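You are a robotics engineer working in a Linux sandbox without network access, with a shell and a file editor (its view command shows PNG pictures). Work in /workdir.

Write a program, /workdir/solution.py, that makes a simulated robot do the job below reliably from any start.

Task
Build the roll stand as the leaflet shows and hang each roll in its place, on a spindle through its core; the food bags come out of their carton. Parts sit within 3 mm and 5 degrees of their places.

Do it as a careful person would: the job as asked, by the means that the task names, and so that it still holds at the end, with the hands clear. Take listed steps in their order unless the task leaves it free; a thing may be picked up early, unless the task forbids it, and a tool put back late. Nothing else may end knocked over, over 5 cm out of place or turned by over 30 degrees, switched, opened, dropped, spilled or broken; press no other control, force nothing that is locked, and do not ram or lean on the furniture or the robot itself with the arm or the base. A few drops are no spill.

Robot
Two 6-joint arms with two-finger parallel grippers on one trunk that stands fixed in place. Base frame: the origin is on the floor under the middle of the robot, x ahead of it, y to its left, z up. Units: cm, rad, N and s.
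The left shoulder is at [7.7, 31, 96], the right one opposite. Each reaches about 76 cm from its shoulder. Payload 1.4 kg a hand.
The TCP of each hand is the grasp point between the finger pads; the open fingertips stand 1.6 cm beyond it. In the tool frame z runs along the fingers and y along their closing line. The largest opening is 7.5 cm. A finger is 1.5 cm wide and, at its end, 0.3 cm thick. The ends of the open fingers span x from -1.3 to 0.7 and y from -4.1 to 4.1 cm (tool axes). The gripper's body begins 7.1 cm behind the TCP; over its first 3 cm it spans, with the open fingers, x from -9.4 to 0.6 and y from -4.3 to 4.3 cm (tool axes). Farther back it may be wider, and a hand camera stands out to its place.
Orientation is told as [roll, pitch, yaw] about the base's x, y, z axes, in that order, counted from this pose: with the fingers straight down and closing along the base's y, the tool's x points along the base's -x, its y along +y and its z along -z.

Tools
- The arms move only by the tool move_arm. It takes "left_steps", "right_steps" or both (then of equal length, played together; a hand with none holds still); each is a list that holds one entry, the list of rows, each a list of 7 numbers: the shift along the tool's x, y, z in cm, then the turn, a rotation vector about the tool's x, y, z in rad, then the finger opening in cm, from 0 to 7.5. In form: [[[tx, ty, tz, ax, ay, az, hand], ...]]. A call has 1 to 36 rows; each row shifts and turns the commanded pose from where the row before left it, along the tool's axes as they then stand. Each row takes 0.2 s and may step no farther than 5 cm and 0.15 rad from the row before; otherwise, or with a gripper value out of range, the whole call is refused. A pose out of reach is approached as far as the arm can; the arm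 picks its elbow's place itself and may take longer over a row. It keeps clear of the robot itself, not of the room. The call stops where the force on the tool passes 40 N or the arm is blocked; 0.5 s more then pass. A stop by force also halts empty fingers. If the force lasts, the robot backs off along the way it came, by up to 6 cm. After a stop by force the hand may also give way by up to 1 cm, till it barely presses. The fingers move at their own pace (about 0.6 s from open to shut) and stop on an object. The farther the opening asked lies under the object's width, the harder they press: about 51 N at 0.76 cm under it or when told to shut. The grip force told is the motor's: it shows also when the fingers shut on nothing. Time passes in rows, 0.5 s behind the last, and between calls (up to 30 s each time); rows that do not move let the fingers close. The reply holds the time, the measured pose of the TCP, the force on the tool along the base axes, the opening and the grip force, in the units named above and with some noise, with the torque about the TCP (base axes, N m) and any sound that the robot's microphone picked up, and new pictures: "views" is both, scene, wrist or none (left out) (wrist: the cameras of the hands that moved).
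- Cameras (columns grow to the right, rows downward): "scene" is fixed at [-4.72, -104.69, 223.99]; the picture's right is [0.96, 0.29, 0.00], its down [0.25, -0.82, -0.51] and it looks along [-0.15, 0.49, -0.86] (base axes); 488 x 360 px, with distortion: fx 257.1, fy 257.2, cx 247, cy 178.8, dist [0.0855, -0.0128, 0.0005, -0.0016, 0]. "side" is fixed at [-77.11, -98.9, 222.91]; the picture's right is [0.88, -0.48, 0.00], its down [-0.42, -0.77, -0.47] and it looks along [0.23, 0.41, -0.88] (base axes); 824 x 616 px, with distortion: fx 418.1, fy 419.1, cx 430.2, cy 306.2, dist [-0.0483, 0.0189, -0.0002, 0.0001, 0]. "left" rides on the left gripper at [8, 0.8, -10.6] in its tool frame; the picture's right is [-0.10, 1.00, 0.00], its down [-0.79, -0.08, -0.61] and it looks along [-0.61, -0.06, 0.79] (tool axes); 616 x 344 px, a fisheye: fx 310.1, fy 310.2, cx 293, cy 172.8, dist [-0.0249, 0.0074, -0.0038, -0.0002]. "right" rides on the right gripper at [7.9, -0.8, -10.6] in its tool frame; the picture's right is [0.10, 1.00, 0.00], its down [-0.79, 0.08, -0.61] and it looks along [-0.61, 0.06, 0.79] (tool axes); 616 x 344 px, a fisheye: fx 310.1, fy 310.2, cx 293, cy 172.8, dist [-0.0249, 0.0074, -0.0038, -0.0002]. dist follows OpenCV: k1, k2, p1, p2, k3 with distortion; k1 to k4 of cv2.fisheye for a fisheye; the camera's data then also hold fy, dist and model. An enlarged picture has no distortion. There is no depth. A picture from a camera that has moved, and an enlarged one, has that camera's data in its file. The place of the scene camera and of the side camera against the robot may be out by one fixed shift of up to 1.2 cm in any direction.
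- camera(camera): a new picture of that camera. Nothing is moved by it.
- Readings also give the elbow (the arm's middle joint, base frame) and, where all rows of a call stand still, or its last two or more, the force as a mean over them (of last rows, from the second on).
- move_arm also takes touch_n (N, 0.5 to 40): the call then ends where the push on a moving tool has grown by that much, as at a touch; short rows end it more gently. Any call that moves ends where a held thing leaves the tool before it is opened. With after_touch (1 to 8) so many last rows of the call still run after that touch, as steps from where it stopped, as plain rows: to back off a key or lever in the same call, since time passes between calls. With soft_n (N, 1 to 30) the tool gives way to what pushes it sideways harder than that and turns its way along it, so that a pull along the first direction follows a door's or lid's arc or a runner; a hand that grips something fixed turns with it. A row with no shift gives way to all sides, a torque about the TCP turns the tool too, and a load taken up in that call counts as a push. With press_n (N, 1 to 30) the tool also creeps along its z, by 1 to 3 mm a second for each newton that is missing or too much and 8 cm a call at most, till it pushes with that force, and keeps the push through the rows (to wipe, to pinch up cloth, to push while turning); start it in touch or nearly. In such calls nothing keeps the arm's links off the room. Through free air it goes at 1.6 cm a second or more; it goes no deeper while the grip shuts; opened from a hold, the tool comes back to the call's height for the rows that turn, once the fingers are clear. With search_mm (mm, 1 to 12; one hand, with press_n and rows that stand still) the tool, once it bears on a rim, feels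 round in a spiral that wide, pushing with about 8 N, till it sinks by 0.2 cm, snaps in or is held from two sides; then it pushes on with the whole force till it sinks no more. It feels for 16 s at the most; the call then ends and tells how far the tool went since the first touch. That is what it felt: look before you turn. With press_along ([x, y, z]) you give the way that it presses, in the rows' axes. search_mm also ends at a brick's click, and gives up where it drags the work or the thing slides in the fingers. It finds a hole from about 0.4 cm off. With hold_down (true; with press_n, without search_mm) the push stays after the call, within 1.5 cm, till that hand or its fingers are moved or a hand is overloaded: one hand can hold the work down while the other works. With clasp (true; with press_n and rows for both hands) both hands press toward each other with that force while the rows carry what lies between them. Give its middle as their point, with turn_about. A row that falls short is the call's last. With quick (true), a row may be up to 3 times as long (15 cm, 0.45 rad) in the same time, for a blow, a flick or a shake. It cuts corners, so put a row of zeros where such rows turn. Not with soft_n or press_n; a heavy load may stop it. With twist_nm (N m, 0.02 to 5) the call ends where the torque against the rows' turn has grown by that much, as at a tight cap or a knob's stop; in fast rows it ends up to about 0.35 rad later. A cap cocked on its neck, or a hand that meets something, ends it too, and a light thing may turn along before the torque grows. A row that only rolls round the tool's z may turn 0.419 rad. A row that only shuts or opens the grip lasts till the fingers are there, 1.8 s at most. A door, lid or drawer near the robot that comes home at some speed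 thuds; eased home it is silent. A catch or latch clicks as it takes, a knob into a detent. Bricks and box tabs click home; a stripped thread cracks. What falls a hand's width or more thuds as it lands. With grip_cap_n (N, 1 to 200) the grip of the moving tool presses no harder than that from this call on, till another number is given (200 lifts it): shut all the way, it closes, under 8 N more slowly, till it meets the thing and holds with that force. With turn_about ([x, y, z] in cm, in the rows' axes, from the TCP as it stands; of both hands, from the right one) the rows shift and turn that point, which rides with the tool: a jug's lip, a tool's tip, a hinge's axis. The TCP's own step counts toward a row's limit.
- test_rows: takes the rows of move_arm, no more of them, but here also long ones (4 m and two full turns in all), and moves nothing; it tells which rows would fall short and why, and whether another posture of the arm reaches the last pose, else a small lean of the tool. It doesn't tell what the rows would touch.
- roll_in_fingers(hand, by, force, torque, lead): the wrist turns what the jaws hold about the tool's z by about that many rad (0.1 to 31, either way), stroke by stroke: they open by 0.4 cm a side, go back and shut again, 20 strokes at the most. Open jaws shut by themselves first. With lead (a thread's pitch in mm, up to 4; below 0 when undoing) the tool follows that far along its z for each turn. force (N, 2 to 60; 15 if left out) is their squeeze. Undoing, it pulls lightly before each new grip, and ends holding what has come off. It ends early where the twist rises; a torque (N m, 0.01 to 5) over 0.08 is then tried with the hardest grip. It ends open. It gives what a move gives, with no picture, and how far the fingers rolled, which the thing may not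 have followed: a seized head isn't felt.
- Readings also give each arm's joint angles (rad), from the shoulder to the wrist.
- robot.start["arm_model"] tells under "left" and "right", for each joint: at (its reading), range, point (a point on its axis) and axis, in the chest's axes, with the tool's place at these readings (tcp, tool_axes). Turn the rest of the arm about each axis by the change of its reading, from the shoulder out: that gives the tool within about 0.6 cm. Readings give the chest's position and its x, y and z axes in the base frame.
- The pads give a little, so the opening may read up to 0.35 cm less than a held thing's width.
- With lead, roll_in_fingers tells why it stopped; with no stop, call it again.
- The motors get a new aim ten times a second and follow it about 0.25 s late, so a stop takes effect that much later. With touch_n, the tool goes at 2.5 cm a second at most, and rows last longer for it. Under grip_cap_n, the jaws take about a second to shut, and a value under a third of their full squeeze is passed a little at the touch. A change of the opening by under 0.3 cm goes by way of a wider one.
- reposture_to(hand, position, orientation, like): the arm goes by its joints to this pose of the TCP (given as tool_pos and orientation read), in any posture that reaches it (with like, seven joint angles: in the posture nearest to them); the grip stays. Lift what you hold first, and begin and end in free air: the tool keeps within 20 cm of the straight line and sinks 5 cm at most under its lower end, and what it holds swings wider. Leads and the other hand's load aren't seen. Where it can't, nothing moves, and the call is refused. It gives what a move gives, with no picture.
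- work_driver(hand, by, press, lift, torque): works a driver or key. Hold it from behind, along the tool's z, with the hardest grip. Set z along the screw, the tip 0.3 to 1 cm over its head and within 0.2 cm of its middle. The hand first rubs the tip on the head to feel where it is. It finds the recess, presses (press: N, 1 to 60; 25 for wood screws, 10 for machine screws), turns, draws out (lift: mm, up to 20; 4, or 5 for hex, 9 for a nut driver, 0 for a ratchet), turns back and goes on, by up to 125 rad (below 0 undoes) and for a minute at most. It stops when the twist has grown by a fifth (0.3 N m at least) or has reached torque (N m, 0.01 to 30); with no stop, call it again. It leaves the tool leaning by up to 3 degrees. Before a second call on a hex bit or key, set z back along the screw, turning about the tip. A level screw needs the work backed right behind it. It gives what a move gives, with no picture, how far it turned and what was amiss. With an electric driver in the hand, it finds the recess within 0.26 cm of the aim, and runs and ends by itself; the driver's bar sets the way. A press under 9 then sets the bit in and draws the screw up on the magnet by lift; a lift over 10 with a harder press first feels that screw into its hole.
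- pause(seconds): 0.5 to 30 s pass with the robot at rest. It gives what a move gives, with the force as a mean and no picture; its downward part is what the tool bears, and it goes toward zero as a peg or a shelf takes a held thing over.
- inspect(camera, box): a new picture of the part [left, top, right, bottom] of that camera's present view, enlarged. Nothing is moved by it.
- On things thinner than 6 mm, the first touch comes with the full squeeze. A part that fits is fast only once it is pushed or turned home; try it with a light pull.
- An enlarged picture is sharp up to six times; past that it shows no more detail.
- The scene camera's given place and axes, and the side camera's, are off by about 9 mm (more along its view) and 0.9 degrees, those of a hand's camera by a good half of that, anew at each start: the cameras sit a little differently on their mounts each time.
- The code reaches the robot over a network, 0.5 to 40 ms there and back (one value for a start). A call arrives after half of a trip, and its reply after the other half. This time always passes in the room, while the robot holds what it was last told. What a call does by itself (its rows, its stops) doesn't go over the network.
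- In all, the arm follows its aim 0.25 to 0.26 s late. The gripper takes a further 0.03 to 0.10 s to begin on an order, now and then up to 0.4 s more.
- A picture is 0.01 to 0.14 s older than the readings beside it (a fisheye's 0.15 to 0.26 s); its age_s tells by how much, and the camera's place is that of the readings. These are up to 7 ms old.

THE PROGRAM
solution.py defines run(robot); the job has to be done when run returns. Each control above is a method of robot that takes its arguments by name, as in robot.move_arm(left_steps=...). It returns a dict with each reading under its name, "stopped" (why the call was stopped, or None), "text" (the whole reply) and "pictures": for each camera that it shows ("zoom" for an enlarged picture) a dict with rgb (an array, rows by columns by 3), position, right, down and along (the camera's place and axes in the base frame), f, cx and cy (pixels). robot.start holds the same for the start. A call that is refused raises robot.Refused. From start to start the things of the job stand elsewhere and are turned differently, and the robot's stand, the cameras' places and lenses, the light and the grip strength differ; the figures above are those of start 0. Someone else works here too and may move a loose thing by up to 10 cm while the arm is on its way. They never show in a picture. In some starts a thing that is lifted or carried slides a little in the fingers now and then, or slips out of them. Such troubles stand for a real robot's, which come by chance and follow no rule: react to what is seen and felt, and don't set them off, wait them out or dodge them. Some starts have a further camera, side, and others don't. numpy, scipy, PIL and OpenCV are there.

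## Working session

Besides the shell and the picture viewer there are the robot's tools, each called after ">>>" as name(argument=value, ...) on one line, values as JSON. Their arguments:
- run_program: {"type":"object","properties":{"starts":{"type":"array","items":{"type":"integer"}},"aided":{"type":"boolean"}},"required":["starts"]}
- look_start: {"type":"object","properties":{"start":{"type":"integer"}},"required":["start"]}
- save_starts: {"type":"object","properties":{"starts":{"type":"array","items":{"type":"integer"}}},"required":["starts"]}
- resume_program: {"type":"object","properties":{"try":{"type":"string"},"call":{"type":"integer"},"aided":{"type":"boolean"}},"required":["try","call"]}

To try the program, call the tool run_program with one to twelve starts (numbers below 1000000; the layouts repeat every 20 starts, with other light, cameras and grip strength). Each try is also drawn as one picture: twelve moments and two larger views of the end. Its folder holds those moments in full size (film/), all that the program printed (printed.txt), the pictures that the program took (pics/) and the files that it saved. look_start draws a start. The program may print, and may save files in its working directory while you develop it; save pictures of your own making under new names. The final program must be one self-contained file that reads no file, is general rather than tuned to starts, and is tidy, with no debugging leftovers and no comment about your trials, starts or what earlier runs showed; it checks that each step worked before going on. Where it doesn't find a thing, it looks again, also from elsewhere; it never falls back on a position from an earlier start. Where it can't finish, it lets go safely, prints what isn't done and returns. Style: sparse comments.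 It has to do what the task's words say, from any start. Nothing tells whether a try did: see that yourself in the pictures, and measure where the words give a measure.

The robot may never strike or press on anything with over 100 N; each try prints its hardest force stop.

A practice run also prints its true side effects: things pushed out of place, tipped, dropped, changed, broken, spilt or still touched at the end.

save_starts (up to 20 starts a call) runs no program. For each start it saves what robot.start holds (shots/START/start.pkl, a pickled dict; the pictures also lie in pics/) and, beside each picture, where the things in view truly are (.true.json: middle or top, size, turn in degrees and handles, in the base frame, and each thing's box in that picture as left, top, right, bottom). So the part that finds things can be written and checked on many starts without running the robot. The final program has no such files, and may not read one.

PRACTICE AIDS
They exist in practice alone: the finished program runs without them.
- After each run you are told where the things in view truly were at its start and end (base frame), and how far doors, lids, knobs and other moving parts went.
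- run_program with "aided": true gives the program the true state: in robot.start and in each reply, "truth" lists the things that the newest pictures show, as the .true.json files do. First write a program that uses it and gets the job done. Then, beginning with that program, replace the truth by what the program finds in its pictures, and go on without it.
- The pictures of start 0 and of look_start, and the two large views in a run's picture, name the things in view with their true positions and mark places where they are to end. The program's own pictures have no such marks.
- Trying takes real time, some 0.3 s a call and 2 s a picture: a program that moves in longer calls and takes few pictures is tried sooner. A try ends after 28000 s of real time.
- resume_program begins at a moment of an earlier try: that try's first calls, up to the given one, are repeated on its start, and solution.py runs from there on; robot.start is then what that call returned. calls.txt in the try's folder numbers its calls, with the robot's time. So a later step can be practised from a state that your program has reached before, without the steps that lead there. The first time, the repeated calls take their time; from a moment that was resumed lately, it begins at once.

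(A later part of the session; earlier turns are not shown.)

```bash
cd /workdir && cat src/g_skills.py
```

```text
# ---------------------------------------------------------------- handling

TOUCH = 22
SQUEEZE = {"carton": 14, **dict.fromkeys(ROLLS, 35)}
LEANS = np.arange(-0.2, 0.91, 0.1)
EDGEWAYS = (-np.pi / 2, np.pi / 2)
NO_WAY = -np.inf, None


def grips(xs, zs, leans, spins=0.0, best=(0.0, 0.2), weights=(0.06, 0.6)):
    """Tool poses across a part, in its axes, and what each costs for straying from the best x and lean.

    Both count forward, away from the hand's camera.
    """
    x, z, lean, flip, spin = grid(xs, zs, leans, (0, np.pi), spins)
    poses = turn(X, spin) @ turn(Z, flip) @ shift(x, 0, z) @ turn(Y, -lean) @ FINGERS_DOWN
    cost = weights[0] * abs(x - best[0]) + weights[1] * abs(lean - best[1]) + 0.4 * (z - z.min()) + 0.6 * abs(spin)
    return poses, cost


def usual_grips(part):
    if part.shape is PANEL:
        between_slots = (-10.3, -6.5, -5.6, -4.7, -1.2, 0, 1.2, 4.7, 5.6)
        poses, cost = grips(between_slots, 0, LEANS, best=(1.5, 0.3), weights=(0.08, 0.6))
        return shift(z=panel_top(poses[:, 0, 3]) - 2.4) @ poses, cost
    if part.shape is RAIL:
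        faces = grips(np.arange(-9, 9.1, 1.5), 2.1, LEANS)
        edges = grips(np.arange(-1.2, 1.3, 0.3), 0.2, (-0.1, 0, 0.1, 0.2), EDGEWAYS, best=(0, 0))
        return np.vstack([faces[0], shift(z=1.6) @ edges[0]]), np.r_[faces[1], edges[1] - 0.8]
    if part.shape is CARTON:
        return grips(np.arange(-4, 4.1, 1), 3.4, LEANS, best=(-2, 0.2))
    if part.shape is SPINDLE:
        return grips(np.arange(-4, 4.1, 2), (0.4, 1.1, 1.4), LEANS, (-0.4, 0, 0.4))
    return grips(np.arange(-8, 8.1, 1), 0.3, LEANS[:10], (-0.4, 0, 0.4), best=(-3, 0.4), weights=(0.1, 0.8))


def girth(part, grasps):
    """The part's width between the pads."""
    edgeways = (abs(grasps[..., 2, 1]) > 0.7) & (not isinstance(part.shape, Rod))
    return np.where(edgeways, part.shape.high[2], 2 * part.shape.high[1])


def backed(grasps, distance):
    """Grips drawn straight off the part."""
    away = unit(np.cross(grasps[..., :3, 1], X))
    away *= -np.sign((away * grasps[..., :3, 2]).sum(-1, keepdims=True))
    return along(away * np.asarray(distance)[..., None]) @ grasps


def ends_of(part):
    """Points on each end of a part."""
    skin = part.shape.skin
    return [apply(part.pose, skin[side * skin[:, 0] > 0.6 * part.shape.high[0]][::3]) for side in (-1, 1)]


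class Worker(Watcher):
    """Picks things up, passes them from hand to hand and puts them down."""

    def __init__(self, robot):
        super().__init__(robot)
        self.spoilt, self.least_ease = [], 0.3

    def around(self, part):
        return [other for other in self.still() if not other.rides(part)]

    def obstacles(self, part):
        return [other for other in self.around(part) if other.name not in ("board", "table")]

    def held_first(self, parts):
        """Those of the parts that are in a hand, or else all."""
        return [part for part in parts if part.holder in self.hands] or parts

    def packed(self, part):
        return part.holder in self.named("carton")

    def mistrust(self, part):
        """Unless a hand has it, the part is to be looked for anew, along with the carton that it is in."""
        if not any(part.rides(hand) for hand in self.hands):
            self.forget(part.holder if self.packed(part) else part)

    def forward(self, rod):
        """Turns a held rod's axes so that its x points away from the hand's camera and its z toward the hand."""
        tool = inv(rod.place)
        self.reframe(rod, rod.pose @ turn(X, np.arctan2(tool[1, 2], -tool[2, 2])) @ turn(Z, np.pi * (tool[0, 0] > 0)))

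    def ease(self, hand, part, places, grasps):
        """How well the hand gets at the part with each grip at each place: 1 is well, 0 is only just."""
        places, grasps = np.broadcast_arrays(places, grasps)
        tools = places @ grasps
        ease = np.minimum(hand.reaches(tools, raised(tools, 8.0), places @ backed(grasps, 5)) / 0.14, 1)
        k = ease > 0
        if k.any():
            fingers = apply(tools[k], finger_skin(np.minimum(girth(part, grasps[k]) + 0.7, OPEN)))
            ease[k] = np.minimum(ease[k], (clearance(fingers, self.around(part), far=0.5) + 0.15) / 0.6)
            k = ease > 0
        if k.any():
            gaps = self.gaps(hand, hand.solve(tools[k])[0], BODY_SKIN, self.around(part), 1.8)
            ease[k] = np.minimum(ease[k], gaps / 1.8)
        return ease

    def serves(self, hand, goals):
        """Whether the grip on the held part will do at these stages."""
        return all(self.ease(hand, hand.held, stage, inv(hand.held.place)).max() > 0 for stage in goals)

    def rate(self, hand, part, options, stages, enough=1):
        """The merit of each grip, up to 2, worked out for enough of the best. At each stage one pose has to serve."""
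        grasps, cost = options
        cost = cost + sum(0.8 * np.exp(-apart(part.pose @ grasps, tool, 5) / 1.5) for tool in self.spoilt)
        room = np.min([np.ones(len(cost))] + [hand.reaches(stage[:, None] @ grasps).max(0) for stage in stages], axis=0)
        hope = np.where(room / 0.14 > self.least_ease, 2 * np.minimum(room / 0.14, 1) - cost, -np.inf)
        order = np.argsort(-hope)[:np.isfinite(hope).sum()]
        merit = np.full(len(cost), -np.inf)
        for some in (order[k:k + 30] for k in range(0, len(order), 30)):
            if (merit > hope[some[0]]).sum() >= enough:
                break
            ease = clearance(apply(grasps[some], BODY_SKIN), [Part("", part.shape, shift())], far=1.2) - 0.2
            for stage in stages:
                k = ease > self.least_ease
                ease[k] = np.minimum(ease[k], self.ease(hand, part, stage[:, None], grasps[some[k]]).max(0))
            merit[some] = np.where(ease > self.least_ease, 2 * ease - cost[some], -np.inf)
        return merit

    def choose(self, hand, part, options, stages):
        """The merit of the best grip, and that grip."""
        merit = self.rate(hand, part, options, stages)
        return merit.max(), options[0][merit.argmax()]

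    def sight(self, hands, part, tries):
        """Tells whether a part shows where it is thought to be. If it seems to have slid or pivoted, that is noted.

        Without its ends, it has to show clearly, and counts only in the first tries.
        """
        views, watched = self.shoot(*hands), [part] + [part.holder] * (part.holder in self.things)
        fit = self.recheck(hands, {thing: unsure(thing) for thing in watched}, views)
        ends, share = fit.support([part], across=True) if fit else (0, 0.0)
        if fit and fit.support([part])[0] < (10 if part.holder.name in ROLLS else 25):
            return False
        if self.packed(part) or (ends >= 5 and share > 0.7):
            return bool(fit)
        place, doubt = part.place, part.doubt
        self.relocate(part, views, 0.16 if fit and ends < 5 else 0.05)
        if apart(place, part.place, 10) > 1.0:
            return False
        part.place, part.doubt = place, doubt
        return bool(fit) and fit.support([part])[1] > 0.86 - 0.03 * tries and (ends >= 5 or tries < 2)

    def seek(self, hand, part):
        """Looks at a part with this hand's camera from one place after another, and tells whether it showed."""
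        eyes, hands, place = [], [hand] + [self.other(hand)] * part.rides(self.other(hand)), part.place
        while not self.sight(hands, part, len(eyes)):
            eyes.append(hand.camera.pose)
            if len(eyes) > 4:
                part.place = place
                return False
            self.watch(hand, ends_of(part), span=(24, 36), steep=0.25 if len(hands) > 1 else 0.8, unlike=eyes)
        return True

    def opening_for(self, hand, part, grasp):
        """The opening that leaves the fingers as far from the part as from its neighbours."""
        plays = np.r_[0.7, np.arange(1.0, 3.6, 0.5)]
        openings = np.minimum(girth(part, grasp) + plays, OPEN)
        others = self.around(part) + [p for p in self.limbs(self.other(hand)) if not p.rides(part)]
        gaps = clearance(apply(part.pose @ grasp, finger_skin(openings)), others)
        return openings[np.argmax(np.minimum(plays / 2, gaps))]

    def take(self, hand, part, grasp):
        """Looks at the part from just off it, comes in and shuts the fingers on it."""
        def off(distance):
            return part.pose @ backed(grasp, distance)

        self.jaws(hand, OPEN)
        gaps = np.arange(2.0, 12.0, 0.5)
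        free = clearance(apply(off(gaps), finger_skin(OPEN)), self.still()) > 1.3
        gap = gaps[np.argmax(free & (clearance(apply(off(gaps), finger_skin(0.0)), [part]) > 1.3))]
        if not part.rides(self.other(hand)):
            self.make_room(hand, off(np.array([0, gap])), 3.0)
        self.go(hand, off(gap + 1))
        self.settle(hand, off(gap), 0.5)
        expected = part.pose
        if not self.seek(hand, part) or apart(expected, part.pose, 10) > 2.0:
            self.mistrust(part)
            raise Trouble(f"the {part.name} is not where it was")
        if apart(hand.pose, off(gap), 10) > 1.2:
            self.go(hand, off(gap))
            self.look([hand], {part: 4 * SEEN})
        opening, width = self.opening_for(hand, part, grasp), girth(part, grasp)
        self.spoilt.append(off(0))
        self.jaws(hand, opening)
        self.settle(hand, off(gap - 0.8), 0.25)
        if self.slide(hand, off(0.15), touch_n=TOUCH):
            self.slide(hand, off(gap))
            self.mistrust(part)
            raise Trouble(f"the fingers met something on their way to the {part.name}")
        self.settle(hand, off(0), 0.2, 5, way=(off(0) - off(1))[:3, 3], goes=2)
        self.jaws(hand, 0, grip_cap_n=SQUEEZE.get(part.name, 200))
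        if abs(hand.width + 0.1 - width) > 0.3 + 0.06 * width:
            self.jaws(hand, opening)
            self.slide(hand, off(gap))
            self.mistrust(part)
            raise Trouble(f"the fingers did not close on the {part.name}")
        self.spoilt.pop()
        grasp = nudge(grasp, offset(grasp, inv(part.pose) @ hand.pose) * (1, 0, 1, 0, 1, 0))
        part.home = part.place if part.home is None else part.home
        part.holder, part.place, part.doubt = hand, inv(grasp), SEEN
        hand.held, hand.girth, self.recent = part, width, []

    def lift(self, hand):
        """Raises the held part till it is free."""
        part, heights = hand.held, np.arange(2.5, 9.0, 0.5)
        free = clearance(apply(raised(part.pose, heights), part.shape.skin), self.still()) > 1.5
        if self.slide(hand, raised(hand.pose, heights[np.argmax(free)] + 0.5), touch_n=30):
            raise Trouble(f"the {part.name} is caught")

    def let_go(self, hand, holder):
        """Opens the fingers and draws them off the part, which stays with this holder."""
        part, hand.held, self.recent = hand.held, None, []
        grasp = inv(part.pose) @ hand.pose
        self.relax(hand)
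        part.put(part.pose, holder)
        self.jaws(hand, self.opening_for(hand, part, grasp), grip_cap_n=200)
        poses = part.pose @ backed(grasp, np.arange(1.5, 9.0, 0.5))
        gaps = clearance(apply(poses, finger_skin(0.0)), self.still() + self.limbs(self.other(hand)), far=1.5)
        if self.slide(hand, poses[np.argmax(np.where(hand.reaches(poses) > -0.02, gaps, -9))], touch_n=TOUCH):
            raise Trouble(f"the {hand.name} hand is caught at the {part.name}")

    def carrying(self, hand, pose):
        """The tool pose that brings the held part to this pose."""
        return pose @ inv(hand.held.pose) @ hand.pose

    def put_down(self, hand, places):
        """Sets the held part down at the first handy one of these places. If it has pivoted, that rights it."""
        part = hand.held
        pivots = np.radians([0, -12, 12, -24, 24, -36, 36, -48, 48])
        skins = apply(self.board.pose @ raised(places, 0.6), part.shape.skin)
        merit = 4 * clearance(skins, [thing for thing in self.things if not thing.rides(hand)], far=0.5)
        merit -= np.linspace(0, 0.6, len(places))
        ease = self.ease(hand, part, self.board.pose @ places[:, None], inv(turn(Y, pivots) @ part.place))
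        k, n = np.unravel_index(np.argmax(ease + merit[:, None] - 1.5 * abs(pivots)), ease.shape)
        pose, pivot = self.board.pose @ places[k], turn(Y, pivots[n])
        self.go(hand, raised(pose @ inv(pivot @ part.place), 3.5 + 22 * abs(np.sin(pivots[n]))))
        self.look([hand], {part: 0.25 * unsure(part)})
        part.place = pivot @ part.place
        self.slide(hand, self.carrying(hand, raised(pose, 1.5)), pace=0.8, free=not n)
        if not n:
            self.settle(hand, self.carrying(hand, raised(pose, 1.0)), 0.25)
        self.slide(hand, self.carrying(hand, raised(pose, -0.1)), free=False, touch_n=TOUCH)
        self.let_go(hand, self.board)
        part.place, part.doubt = places[k], unsure(part)
        if isinstance(part.shape, Rod):
            self.reframe(part, unspun(part.pose))

    def put_back(self, hand):
        """Sets the held part down in a rack or a cradle, or else on a free spot. The carton goes where it stood."""
        part = hand.held
        if part.shape is CARTON:
            return self.put_down(hand, part.home[None])
        x, flip = grid((0, -3, 3), (0, np.pi))
        places = combined(rests(part), shift(x) @ turn(Z, flip))
        if isinstance(part.shape, Rod):
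            self.forward(part)
            x, y, yaw = RANDOM.uniform((-6, -56, -np.pi), (24, 52, np.pi), (3000, 3)).T
            spots = flat_pose(x, y, ground(x, y) + part.shape.radius, yaw)
            skins = apply(self.board.pose @ spots, part.shape.skin)
            free = clearance(skins, self.obstacles(part), far=2.5) > 2
            free &= clearance(skins, [self.board], far=1) > -0.2
            places = combined(np.vstack([places, spots[free][:30]]), turn(X, np.linspace(-0.8, 0.8, 5)))
        return self.put_down(hand, places)

    def meeting(self, first, second, merit):
        """A level frame in the air in which two hands can work together and which of their ways suits it, or None.

        Each of first and second is a hand with its tool poses in the frame's axes: a row of them for each way.
        """
        count = 40000
        x, y, z, yaw, spin = RANDOM.uniform((26, -22, 86, -np.pi, -1.5), (54, 24, 108, np.pi, 1.5), (count, 5)).T
        frames, way = flat_pose(x, y, z, yaw) @ turn(X, spin), RANDOM.integers(len(merit), size=count)
        k, room, toil = np.arange(count), np.full(count, 0.25), 0.05 * z + 0.15 * self.overhang(frames)
        for hand, poses in (first, second):
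            for step in range(poses.shape[1]):
                tools = frames[k] @ poses[way[k], step]
                q, left = hand.solve(tools)
                room[k] = np.minimum(room[k], left)
                travel = np.linalg.norm((q - hand.q) * JOINT_LEVERS, axis=1)
                toil[k] += (0.003 * travel + 0.5 * tools[:, 2, 2] + 0.1 * self.overhang(tools)) / poses.shape[1]
                k = k[room[k] > 0.08]
        (hand, poses), (other, others) = first, second
        for i in k[np.argsort(toil[k] - merit[way[k]] - 5 * room[k])][:600]:
            ghost = hand.ghost(frames[i] @ poses[way[i], 0])
            q, others_q = hand.solve(frames[i] @ poses[way[i]])[0], other.solve(frames[i] @ others[way[i]])[0]
            if (self.gaps(other, others_q, BODY_SKIN, ghost, 2.0).min() > 1.8 and all(
                    self.gaps(*arm, parts=self.still(), far=4.5).min() > 4 for arm in ((hand, q), (other, others_q)))):
                return frames[i], way[i]
        return None

    def plan_hand_over(self, giver, gives, takes):
        """From rated grips of both hands, the best way to pass a part: its merit, both grips and the meeting pose."""
        pairs = np.column_stack(grid(*(np.flatnonzero(np.isfinite(merit)) for _, merit in (gives, takes))))
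        if not len(pairs):
            return None
        i, j = RANDOM.permutation(pairs)[:1500].T
        gripper = [Part("", p.shape, shift(y=side * 1.5)) for p, side in zip(giver.body, (-1, 1, 0, 0))]
        skin = np.vstack([finger_skin(OPEN), BODY_SKIN])[::2]
        gap = clearance(apply(inv(gives[0][i]) @ takes[0][j], skin), gripper, far=3.0)
        merit = np.where(gap > 1.5, 0.5 * (gives[1][i] - 2) + takes[1][j] + 0.4 * (gap - 3), -np.inf)
        k = np.argsort(-merit)[:min(np.isfinite(merit).sum(), 200)]
        gives, takes = gives[0][i[k]], takes[0][j[k]]
        found = len(k) and self.meeting((giver, backed(gives[:, None], (0, 4))),
                                        (self.other(giver), backed(takes[:, None], (0, 7))), merit[k])
        return (merit[k[found[1]]] - 0.4, gives[found[1]], takes[found[1]], found[0]) if found else None

    def plan_passing(self, first, part, takes, and_back):
        """The merit and the steps of passing a part on from this hand, and perhaps back, into one of these grips."""
        options, second, last = usual_grips(part), self.other(first), []
        if second.held or first.held not in (part, None):
            return NO_WAY
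        if and_back:
            way = self.plan_hand_over(second, (options[0], self.rate(second, part, options, [], np.inf)), takes)
            if not way:
                return NO_WAY
            takes, last = (way[1][None], np.array(way[:1])), [(first, *way[2:])]
        if first.held:
            gives = inv(part.place)[None], np.full(1, 2.0)
        else:
            gives = options[0], self.rate(first, part, options, [part.pose[None]], np.inf)
        way = self.plan_hand_over(first, gives, takes)
        return (way[0], [(first, way[1], None)] * (not first.held) + [(second, *way[2:])] + last) if way else NO_WAY

    def plan(self, part, options, goals, takers):
        """The best way to get a part into one of these hands with a grip that serves at the goals: merit and steps."""
        if part.holder in takers and self.serves(part.holder, goals):
            return 2.0, []
        ways = [NO_WAY]
        for hand in takers:
            if not hand.held and part.holder not in self.hands:
                merit, grasp = self.choose(hand, part, options, [part.pose[None], *goals])
                ways.append((merit, [(hand, grasp, None)]))
        if best_of(ways)[0] < 0.2:
            takes = {hand: (options[0], self.rate(hand, part, options, goals, np.inf)) for hand in takers}
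            ways += [self.plan_passing(self.other(hand), part, takes[hand], False) for hand in takers]
            for k, hand in enumerate(takers * 8):
                if best_of(ways)[0] < -0.6 - 0.08 * k and (part.shape is not PANEL or part.holder is hand):
                    ways.append(self.plan_passing(hand, part, takes[hand], True))
        return best_of(ways) if np.isfinite(best_of(ways)[0]) else NO_WAY

    def fetch(self, part, steps):
        """Each step is a hand, its grip, and where the other hand is to offer the part if that has it."""
        if steps is None:
            self.least_ease *= 0.65
            self.mistrust(part)
            raise Trouble(f"no hand can bring the {part.name} to its place")
        for hand, grasp, pose in steps:
            giver = self.other(hand)
            if pose is None:
                self.take(hand, part, grasp)
                self.lift(hand)
            else:
                self.go(giver, self.carrying(giver, pose))
                self.take(hand, part, grasp)
                self.let_go(giver, hand)
        return part.holder
```

```bash
cd /workdir && cat src/h_job.py; grep -n "def panel_top" -B3 -A28 src/b_shapes.py; cat z_drop.py z_opt.py
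```

```text
# ---------------------------------------------------------------- the stand

class Slot:
    """A place in the stand, with the poses in the base's axes in which a part fills it, and the parts now in it."""

    def __init__(self, label, name, places):
        self.label, self.name, self.places = label, name, places
        self.parts, self.redone = {}, 0


class Seat(Slot):
    """The part's ends, at the lever from its middle, meet the joint at the entry's height; it is clear at the depth."""

    def __init__(self, label, name, places, lever, entry, depth):
        super().__init__(label, name, places)
        self.lever, self.entry, self.depth = lever, entry, depth

    def tilted(self, first, second, x=0.0, first_y=0.0, second_y=0.0):
        """Poses beside the seated one, from the heights and sideways shifts of the part's -x end and +x end."""
        return (shift(x, (first_y + second_y) / 2, (first + second) / 2)
                @ turn(Z, (second_y - first_y) / (2 * self.lever)) @ turn(Y, (first - second) / (2 * self.lever)))

    def way_in(self):
        """One end feels its way in with a sideways sweep, then the other."""
        t = np.linspace(0, 1, 121)
        first = self.entry + np.interp(t, (0, 0.15, 0.5, 0.7), (0.45, -0.4, -0.55, -0.7))
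        second = self.entry + np.interp(t, (0, 0.15, 0.5, 0.7, 1), (1.5, 0.65, 0.5, -0.4, -0.6))
        early, late = (np.interp(t, (a, a + 0.05, a + 0.15, a + 0.35), (0, 1, 1, 0)) for a in (0.13, 0.65))
        sweep = 0.4 * np.sin(2 * np.pi * t / 0.15)
        if self.name == "panel":
            x = np.interp(t, (0.4, 0.55, 1), (0.45, -0.15, 0))
        else:
            x = 0.35 * (early + 0.5 * late) * np.sin(2 * np.pi * t / 0.1)
        return self.tilted(first, second, x, early * sweep, (early + late) * sweep)


ACROSS = turn(Z, [np.pi / 2, -np.pi / 2])
BEARINGS = [(-GROOVE_Y, 0, 0), (GROOVE_Y, 0, 0)]
IN_PLACE = spread(0.35, 0.15, 0.25, 0.4, 0.8, 0.7)
LEEWAY = {"panel": (0.35, 0.4), "rail": (0.35, 0.4), "spindle": (0.19, 0.55), **dict.fromkeys(ROLLS, (0.19, 0.8))}


def misfit(part, place):
    """How far a part of the stand is from its place, along itself or at its ends across; 1 is what is allowed."""
    ends = apply(inv(place) @ part.place, BEARINGS)
    lengthwise, across = LEEWAY[part.name]
    return max(abs(ends[:, 0].mean()) / lengthwise, abs(ends[:, 1:]).max() / across)


class Builder(Worker):
    """Puts the stand together."""

    def __init__(self, robot):
        super().__init__(robot)
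        self.grooves = [Seat(f"{side} panel", "panel", shift(0, [y], FLOOR), 14, 1.0, 1.0)
                        for side, y in (("right", -GROOVE_Y), ("left", GROOVE_Y))]
        self.notches = [Seat(f"{end} rail", "rail", shift(x, 0, FLOOR + z - NOTCH) @ ACROSS, GROOVE_Y, NOTCH, 3.4)
                        for end, x, z in zip(("rear", "front"), (RAIL_X, -RAIL_X), RAIL_SEATS[::-1])]
        self.slots, self.base = self.grooves + self.notches, None

    def slot_of(self, part):
        return next((slot for slot in self.slots if part in slot.parts), None)

    def vacate(self, slot):
        if slot:
            for part in slot.parts:
                part.doubt = unsure(part)
            slot.parts = {}

    def forget(self, part):
        self.vacate(self.slot_of(part))
        super().forget(part)

    def take(self, hand, part, grasp):
        super().take(hand, part, grasp)
        self.vacate(self.slot_of(part))

    def shift_view(self, hand, slot, eyes):
        """Takes a camera to where it sees the nearer end of a slot's last part from a new side."""
        eyes.append(hand.camera.pose)
        part = list(slot.parts)[-1]
        ends = sorted(ends_of(part), key=lambda end: np.linalg.norm(end[0] - hand.shoulder()))
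        self.watch(hand, ends[:1], span=(20, 30), steep=0.7, across=part.pose[:3, 0], unlike=eyes)

    def audit(self, slot, hands, leeway=1.0):
        """Looks whether a slot's parts sit in their places. If they do not, the slot is to be filled anew."""
        doubts, eyes, shown = {**dict.fromkeys(slot.parts, IN_PLACE), self.base: NUDGED}, [], False
        for hand in hands + hands[:1] + [None]:
            if self.examine(hands, doubts):
                shown, worst = True, max(misfit(*item) for item in slot.parts.items())
                if worst < leeway + 0.15 * slot.redone:
                    for part, place in slot.parts.items():
                        part.place = place @ shift(offset(place, part.place)[0] * (part.shape is not RAIL))
                        part.doubt = None
                    return
            if hand:
                self.shift_view(hand, slot, eyes)
        slot.redone += 1
        for part in list(slot.parts) * (not shown):
            self.forget(part)
        self.vacate(slot)
        raise Trouble(f"the {slot.label} does not sit in its place")

    def align(self, hand, place, within, doubts):
        """Holds the part at this pose in the base's axes, as both cameras see it."""
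        part = hand.held
        for _ in range(3):
            self.settle(hand, self.carrying(hand, self.base.pose @ place), within, 14)
            if not self.examine([hand, self.other(hand)], doubts):
                raise Trouble(f"the {part.name} does not show over its place")
            if apart(part.pose, self.base.pose @ place, 14) < 2 * within:
                return

    def insert(self, hand, seat):
        part, observer, way = hand.held, self.other(hand), seat.way_in()
        place = seat.places[self.ease(hand, part, self.base.pose @ seat.places, inv(part.place)).argmax()]
        self.go(hand, self.carrying(hand, self.base.pose @ raised(place, seat.depth + 3)))
        x, z = grid((10.5, 12, 13.5), (-1, 1, 3))
        mouth = np.c_[x, 0 * x, z + seat.entry]
        self.watch(observer, [apply(self.base.pose @ place, mouth * (side, 1, 1) + (0, y, 0))
                              for side in (-1, 1) for y in (-0.6, 0.6)], span=(22, 36), steep=0.35,
                   avoid=hand.ghost(self.carrying(hand, self.base.pose @ place)))
        doubts = {part: unsure(part), self.base: NUDGED}
        for aside in (0, 0.1, -0.1, 0.25, -0.25):
            aim = place @ shift(y=aside)
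            above = raised(aim @ way[0], seat.depth - seat.entry)
            self.align(hand, raised(above, 1.5), 0.5, doubts)
            self.align(hand, above, 0.2, {part: 0.25 * doubts[part], self.base: 4 * SEEN})
            if self.enter(hand, seat, aim, doubts):
                self.let_go(hand, self.base)
                part.place, seat.parts = place, {part: place}
                return self.audit(seat, [observer, hand])
            self.slide(hand, raised(hand.pose, seat.depth + 1))
        raise Trouble(f"the {seat.label} does not go in")

    def enter(self, hand, seat, place, doubts):
        """Works the held part into its seat, and tells whether it is home."""
        part, hands = hand.held, [hand, self.other(hand)]

        def height():
            self.recheck(hands, doubts)
            miss = offset(self.base.pose @ place, part.pose)
            return miss[2] + seat.lever * abs(miss[4]) if np.hypot(*miss[:2]) < 0.7 else np.inf

        self.slide(hand, *self.carrying(hand, self.base.pose @ place @ seat.way_in()), pace=0.22, free=False)
        if height() > seat.entry - 0.15:
            return False
        for push in (0.5, 1.2):
            t = np.linspace(0, 1, 25)
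            z = np.interp(t, (0, 0.7), (seat.entry - 0.6, -push))
            way = seat.tilted(z, z, 0, *[0.15 * np.sin(4 * np.pi * t)] * 2)
            self.slide(hand, *self.carrying(hand, self.base.pose @ place @ way), pace=0.3, free=False)
            if height() < 0.35:
                return True
        return False

    def fill(self, seat, relay=None):
        """Fills a seat. If no hand gets a part there, the part goes to the relay seat first, for the other hand."""
        parts, ways = [part for part in self.named(seat.name) if self.slot_of(part) in (None, relay)], []
        if not parts:
            raise Trouble(f"the {seat.label} is missing")
        parts.sort(key=lambda part: bool(self.slot_of(part)))
        for part in self.held_first(parts):
            ways.append((*self.plan(part, usual_grips(part), [self.base.pose @ seat.places], self.hands), part))
            if ways[-1][0] > 1.2:
                break
        merit, steps, part = best_of(ways)
        if relay and not relay.parts and merit < 0.5:
            return self.fill(relay)
        self.insert(self.fetch(part, steps), seat)
119-        return index, far, np.where(abs(normal[:, 0]) > 0.9, end, colour), normal
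120-
121-
122:def panel_top(x):
123-    return 8.78 + 0.2157 * x
124-
125-
126-def panel_shape():
127-    slots = sorted([(x, 0.46, z) for x, z in zip((-RAIL_X, RAIL_X), RAIL_SEATS)]
128-                   + [(x, 0.7, z) for x, z in zip(SPINDLE_X, SPINDLE_SEATS)])
129-    solids, foot = [], [(-14, 0.35), (-13.75, 0), (-14, panel_top(-14))]
130-    for x, half, seat in slots:
131-        a, b = x - half, x + half
132-        solids.append(foot + [(a, 0), (a, panel_top(a) - 0.33), (a - 0.2, panel_top(a - 0.2))])
133-        solids.append([(a, 0), (b, 0), (b, seat), (a, seat)])
134-        foot = [(b, 0), (b, panel_top(b) - 0.25), (b + 0.2, panel_top(b + 0.2))]
135-    solids.append(foot + [(13.75, 0), (14, 0.35), (14, panel_top(14))])
136-    return Shape([(slab(s, 0.5), WOOD) for s in solids])
137-
138-
139-def rail_shape():
140-    a, b = GROOVE_Y - 0.57, GROOVE_Y + 0.57
141-    middle = [(s * x, z) for s in (-1, 1) for x, z in ((a - 0.2, 0), (a, 0.3), (a, 3.2))]
142-    end = [[(a, NOTCH), (b, NOTCH), (b, 3.2), (a, 3.2)], [(b, 0.3), (b + 0.2, 0), (13, 0), (13, 3.2), (b, 3.2)]]
143-    return Shape([(slab(middle, 0.4), BROWN)] + [(slab(p, 0.4) * (s, 1, 1), BROWN) for p in end for s in (-1, 1)])
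144-
145-
146-def base_shape():
147-    plate, inner, outer, end = 1.55, 0.54, 1.48, 14.2
148-    solids = [box(-14.76, 14.76, -13.06, 13.06, 0.25, plate)]
149-    wall = [(inner, plate), (outer, plate), (outer, WALL_TOP), (inner + 0.18, WALL_TOP), (inner, WALL_TOP - 0.2)]
150-    for y, s in itertools.product((-GROOVE_Y, GROOVE_Y), (-1, 1)):
# test harness: lets the first panel or the first rail fall in mid-carry, then stops when its slot is filled
import random
_RND=random.SystemRandom();_DROP=dict(name=_RND.choice(DROP_NAMES),f=_RND.uniform(0.15,0.85),armed=False,done=False)
_ins=Job.insert
def _i(s,hand,seat):
    _DROP['armed']=hand.held.name==_DROP['name'] and not _DROP['done'];return _ins(s,hand,seat)
Job.insert=_i
_call=Job.call
def _c(s,control,**k):
    for h in s.hands:
        rows=k.get(h.name+'_steps',[[]])[0]
        if _DROP['armed'] and h.held and len(rows)>8:
            i=int(_DROP['f']*(len(rows)-4));_DROP.update(armed=False,done=True);log('DROP',_DROP,i,len(rows))
            for r in rows[i:i+3]: r[6]=h.girth+0.8
    return _call(s,control,**k)
Job.call=_c
class _End(BaseException): pass
_st=Job.step
def _s(s):
    n=sum(bool(x.parts) for x in s.slots)
    if _DROP['done'] and n>=dict(panel=2,rail=4)[_DROP['name']]: raise _End('recovered')
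    return _st(s)
Job.step=_s
_rc=Job.recover;_DROP['n']=0
def _rr(s,n):
    _DROP['n']+=1
    if _DROP['n']>MAX_SETBACKS: raise _End('gave up')
    return _rc(s,n)
Job.recover=_rr
_run2=run
def run(robot):
    try: _run2(robot)
    except _End as e: _print(e,_DROP['name'],round(_DROP['f'],2),_N['call'])
DROP_NAMES=['panel'];MAX_SETBACKS=2
```

```bash
cd /workdir && for r in 021 022 023 024 025 026 027 028 029 031; do n=$(ls -d runs/${r}_start* 2>/dev/null | wc -l); echo "run $r: $n starts"; grep -H "slipped" runs/${r}_start*/printed.txt 2>/dev/null | sed 's/runs\///; s/\/printed.txt:Setback://' | cut -c1-90; done; cat runs/031_start*/printed.txt | grep -c Setback
```

```text
run 021: 4 starts
021_start4/printed.txt:202 the spindle slipped out of the left hand
run 022: 0 starts
run 023: 8 starts
023_start5/printed.txt:212 Setback: the spindle slipped out of the left hand.
023_start5/printed.txt:290 Setback: the blue slipped out of the right hand.
023_start8/printed.txt:253 Setback: the blue slipped out of the right hand.
023_start8/printed.txt:279 Setback: the spindle slipped out of the left hand.
run 024: 8 starts
run 025: 12 starts
025_start35/printed.txt:444 Setback: the blue slipped out of the right hand.
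025_start53/printed.txt:45 Setback: the panel slipped out of the left hand.
run 026: 6 starts
run 027: 12 starts
run 028: 12 starts
028_start138/printed.txt:259 Setback: the spindle slipped out of the left hand.
run 029: 12 starts
run 031: 12 starts
031_start207 the silver slipped out of the right hand.
6
```

```bash
cd /workdir && cat src/f_search.py; sed -n 1,75p src/f_sight.py
```

```text
# ---------------------------------------------------------------- searching

CELL, SKY = 0.3, 3000.0
TABLE_X, TABLE_Y = np.arange(-32, 44, CELL), np.arange(-66, 61, CELL)


def ground(x, y):
    """The height of the board or the table, in the board's axes."""
    return np.where((x > BOARD.low[0]) & (abs(y) < BOARD.high[1]), 0, TABLE_Z - BOARD_Z)


def deceptive(places):
    """The leaflet, and the strip of table before the board, can look like a roll; little would stay lying on them."""
    x, y = places[..., 0, 3], places[..., 1, 3]
    return (x < BOARD.low[0]) | ((x > LEAFLET.low[0] + 1) & (y > LEAFLET.low[1]) & (y < LEAFLET.high[1]))


def traces(view, parts, colours):
    """At half size: the edges that the parts do not explain, as doubled angles; these colours; the parts' distance."""
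    rgb = cv2.resize(view.rgb, None, fx=0.5, fy=0.5, interpolation=cv2.INTER_AREA)
    rays = view.rays(view.grid(2))
    depth, which, _, normal = cast(view.pose, rays.reshape(-1, 3), parts + view.blockers)
    surface = np.float32(2 * which + normal @ (0.2, 0.35, 0.5)).reshape(rgb.shape[:2])
    known = cv2.morphologyEx(surface, cv2.MORPH_GRADIENT, np.ones((3, 3))) > 0.18
    a, b = np.gradient(np.log(rgb + 20), axis=(1, 0))
    edges = np.stack([(a * a - b * b).sum(-1), 2 * (a * b).sum(-1)], -1)
    edges *= ((1 - 0.8 * known) / ((a * a + b * b).sum(-1) + 0.004))[..., None]
    depth = np.minimum(depth, 999).reshape(surface.shape) * view.shows(rays)
    return np.float32(np.dstack([cv2.GaussianBlur(edges, (0, 0), 0.8), view.akin[::2, ::2, colours].max(-1), depth]))


class Search:
    """Lays a bar of a shape's size on the known things all over the table, and asks the views about each place."""

    STATIONS = np.array([-1.15, -1, -0.85, -0.5, -0.17, 0.17, 0.5, 0.85, 1, 1.15])
    LINES = np.array([(-1, -0.7), (-1, 0), (0, 0), (1, 0), (1, 0.7)])

    def __init__(self, shape, views, parts, board):
        self.shape, self.board = shape, board
        self.views = [(view, traces(view, parts, shape.colours)) for view in views]
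        rays = unit(np.column_stack(grid(TABLE_X, TABLE_Y, -SKY)))
        depth = cast(raised(board, SKY), rays, [part for part in parts if part.name not in ("trunk", "wall")])[0]
        self.heights = np.maximum(SKY + rays[:, 2] * depth, -9).reshape(len(TABLE_X), -1)

    def resting(self, spots, size, relief):
        """The bar's poses at these x, y and yaw: it lies on the highest support to each side of its middle."""
        x, y, yaw = spots.T[..., None]
        arms, rows = np.linspace(0.02, 1, 20) * size[0], np.arange(len(spots))
        x, y = x - TABLE_X[0], y - TABLE_Y[0]
        back, fore = (sample(relief, np.stack([y + s * np.sin(yaw), x + s * np.cos(yaw)], -1) / CELL)
                      for s in (-arms, arms))
        i = back.argmax(1)
        for _ in range(3):
            j = ((fore - back[rows, i, None]) / (arms + arms[i, None])).argmax(1)
            slopes = (fore[rows, j, None] - back) / (arms[j, None] + arms)
            i = slopes.argmin(1)
        slope = slopes[rows, i]
        return flat_pose(*spots.T[:2], back[rows, i] + slope * arms[i], spots[:, 2]) @ turn(Y, -np.arctan(slope))

    def score(self, places, size):
        total = np.tile(np.float32([0, 0.004, 0.01]), (len(places), len(self.LINES), len(self.STATIONS), 1))
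        for view, maps in self.views:
            poses = np.float32(inv(view.pose) @ self.board @ places)
            k = np.flatnonzero(view.shows(poses[:, :3, 3], -40))
            x, y, z, middle = poses[k, :3].transpose(2, 0, 1)
            across = unit(np.cross(x, middle))
            corner = sum(np.sign((across * v).sum(1, keepdims=True)) * half * v for v, half in zip((y, z), size[1:]))
            side = size[1] * across if isinstance(self.shape, Rod) else corner
            lines = middle[:, None] + self.LINES @ np.stack([side, across], 1)
            points = np.float32(lines[:, :, None] + size[0] * self.STATIONS[:, None] * x[:, None, None])
            uv, far = np.float32(view.pixels(points)), np.linalg.norm(points, axis=-1)
            ex, ey, colour, depth = np.moveaxis(sample(maps, uv / 2 - 0.25), -1, 0)
            u, v = np.moveaxis(unit(np.gradient(uv, axis=2)), -1, 0)
            weight = (depth > far - 1.2) * (35 / np.maximum(far, 25)) ** 3
            lengthwise = ex * (v * v - u * u) - 2 * ey * u * v
            total[k] += weight[..., None] * np.stack([lengthwise, colour, np.ones_like(u)], -1)
        edge, colour = np.moveaxis(total[..., :2] / total[..., 2:], -1, 0)
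        sides, ends = edge[:, [1, 3], 2:-2].mean(2).min(1), -edge[:, 2, [1, -2]].mean(1)
        inside = colour[:, 2, 2:-2].mean(1)
        outside = 0.75 * colour[:, [0, 4], 2:-2].mean((1, 2)) + 0.25 * colour[:, 2, [0, -1]].mean(1)
        unlikely = 0.015 * places[:, 2, 3] + 0.3 * deceptive(places)
        return inside * (1.5 * sides + 0.5 * ends + inside - outside) - unlikely

    def likely(self, stance, count):
        """The places, in the board's axes, at which the shape in this stance matches the views best."""
        size = abs(apply(stance, self.shape.high - self.shape.low)) / 2
        steps = np.arange(-int(size[2] / CELL), int(size[2] / CELL) + 1) * CELL
        ball = size[2] ** 2 - steps[:, None] ** 2 - steps ** 2
        relief = np.float32(grey_dilation(self.heights, footprint=ball >= 0, structure=np.sqrt(abs(ball))))
        spots = RANDOM.uniform((-21, -62, 0), (26, 59, np.pi), (120000, 3))
        for keep, step in ((500, 1.0), (250, 0.6), (250, 0.3), (2000, 0.0)):
            scores = np.concatenate([self.score(self.resting(some, size, relief), size)
                                     for some in np.array_split(spots, len(spots) // 2000)])
            order = np.argsort(-scores)
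            cells = (spots[order] / (3, 3, 0.15)).round()
            spots = spots[order[np.sort(np.unique(cells, axis=0, return_index=True)[1])]][:keep]
            if step:
                ahead, aside, yaw = (RANDOM.normal(0, step * width, (len(spots), 24)) for width in (2, 0.3, 0.03))
                c, s = np.cos(spots[:, 2:]), np.sin(spots[:, 2:])
                moves = np.stack([ahead * c - aside * s, ahead * s + aside * c, yaw], -1)
                spots = np.vstack([spots, (spots[:, None] + moves).reshape(-1, 3)])
        places, best = self.resting(spots, size, relief), []
        while len(places) and len(best) < count:
            best.append(places[0])
            near = inv(places[0]) @ places
            places = places[(abs(near[:, 0, 3]) > 6) | (abs(near[:, 1, 3]) > 1.2) | (abs(near[:, 0, 0]) < 0.98)]
        flips = turn(Z, [0, np.pi][:1 + (self.shape in (CARTON, PANEL, BASE))])
        return combined(np.array(best), flips) @ stance @ along(-(self.shape.high + self.shape.low) / 2)


# ---------------------------------------------------------------- finding

# How unsure a part's pose is: when it has just been seen, when it may have been nudged, and when it has been found.
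SEEN = spread(0.06, 0.06, 0.02, 0.05, 0.05, 0.2)
NUDGED = spread(0.35, 0.3, 0.06, 0.2, 0.2, 1.2)
FOUND = spread(0.9, 0.5, 0.06, 0.2, 0.2, 2.0)
ROLLING = spread(0, 0, 0.1, 0, 0.5, 0)
DROPPED = spread(0, 0, 0.5, 8.0, 2.5, 0)
ASTRAY = spread(0.9, 0.9, 0.9, 1.5, 1.5, 1.5)
GRIPPED = spread(0.3, 0.08, 0.3, 0.8, 2.0, 0.7)
# Parts of the table to look at, as ranges of x and y in the board's axes.
RIGHT_SIDE = [(-20, 16, -42, -14), (-20, 14, -58, -34)]
MIDDLE = (-17, 17, -17, 17)
LEFT_SIDE = [(-17, 17, 14, 44), (-17, 20, 38, 57)]
REGIONS = RIGHT_SIDE + [MIDDLE] + LEFT_SIDE + [(12, 36, 0, 44)]
CONTAINERS = {"white": ["carton"], "spindle": list(ROLLS)}


def racked(board):
    """The parts that the board's racks hold."""
    places = [("panel", PANEL, RACK_PANELS, 0.3), ("rail", RAIL, RACK_RAILS, 0.8),
              ("spindle", SPINDLE, RACK_SPINDLES, 1.8)]
    return [Part(name, shape, shift(0, y, z), board) for name, shape, ys, z in places for y in ys]


def laid_out(board):
    """The loose things at the places that the board has for them."""
    rolls = [Part(name, shape, shift(0, CRADLES[name], shape.radius), board) for name, shape in ROLLS.items()]
    return [Part("base", BASE, shift(), board), Part("carton", CARTON, shift(0.3, CRADLES["white"]), board)] + rolls[:3]


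def rests(part):
    """The places in the board's racks and cradles for a part of this kind."""
    if part.name in ROLLS:
        return shift(0, list(CRADLES.values())[:3], part.shape.radius)
    return np.array([other.place for other in racked(None) + laid_out(None) if other.name == part.name])


def lying(part, cov):
    """A covariance in level axes, told in the axes of a part that may lie on its side."""
    return carried(cov, inv(unspun(part.pose)) @ part.pose)


def unsure(part):
    """How far a part may be from where it was last seen, if it has crept a little."""
    crept = carried(GRIPPED, part.place) if isinstance(part.holder, Hand) else lying(part, NUDGED)
    return crept if part.doubt is None else crept + part.doubt


def loosened(part, cov):
    """A round part has no turn about its axis to find, but may lie a little higher or lower."""
    if not isinstance(part.shape, Rod):
        return cov
    return (cov + ROLLING) * np.outer([1, 1, 1, 0, 1, 1], [1, 1, 1, 0, 1, 1])


def likeness(part, views, parts):
    """How far the pixels that should show a part have its colour, up to 1. White is told from silver by its light."""
    colours, lights = [np.zeros(1)], [np.zeros(1)]
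    for view in views:
        uv = view.grid(4).reshape(-1, 2)
        uv = uv[cast(view.pose, view.rays(uv), [part])[1] == 0]
        uv = uv[cast(view.pose, view.rays(uv), [part] + parts + view.blockers)[1] == 0]
        colours.append(sample(view.colours, uv) @ (AKIN[part.shape.colours].max(0) > 0.55))
        green = view.rgb[view.colours[..., GREEN] > 0.7]
        if len(green) > 500:
            lights.append(sample(view.rgb, uv)[:, 1] / np.percentile(green[:, 1], 70))
    white = np.clip((np.percentile(np.concatenate(lights), 30) - 0.9) / 0.35, 0, 1)
    return min(1, np.concatenate(colours).mean() / 0.5) * {"white": white, "silver": 1 - white}.get(part.name, 1)


class Watcher(Cell):
    """Finds the things, and keeps track of them and of the hands."""
```

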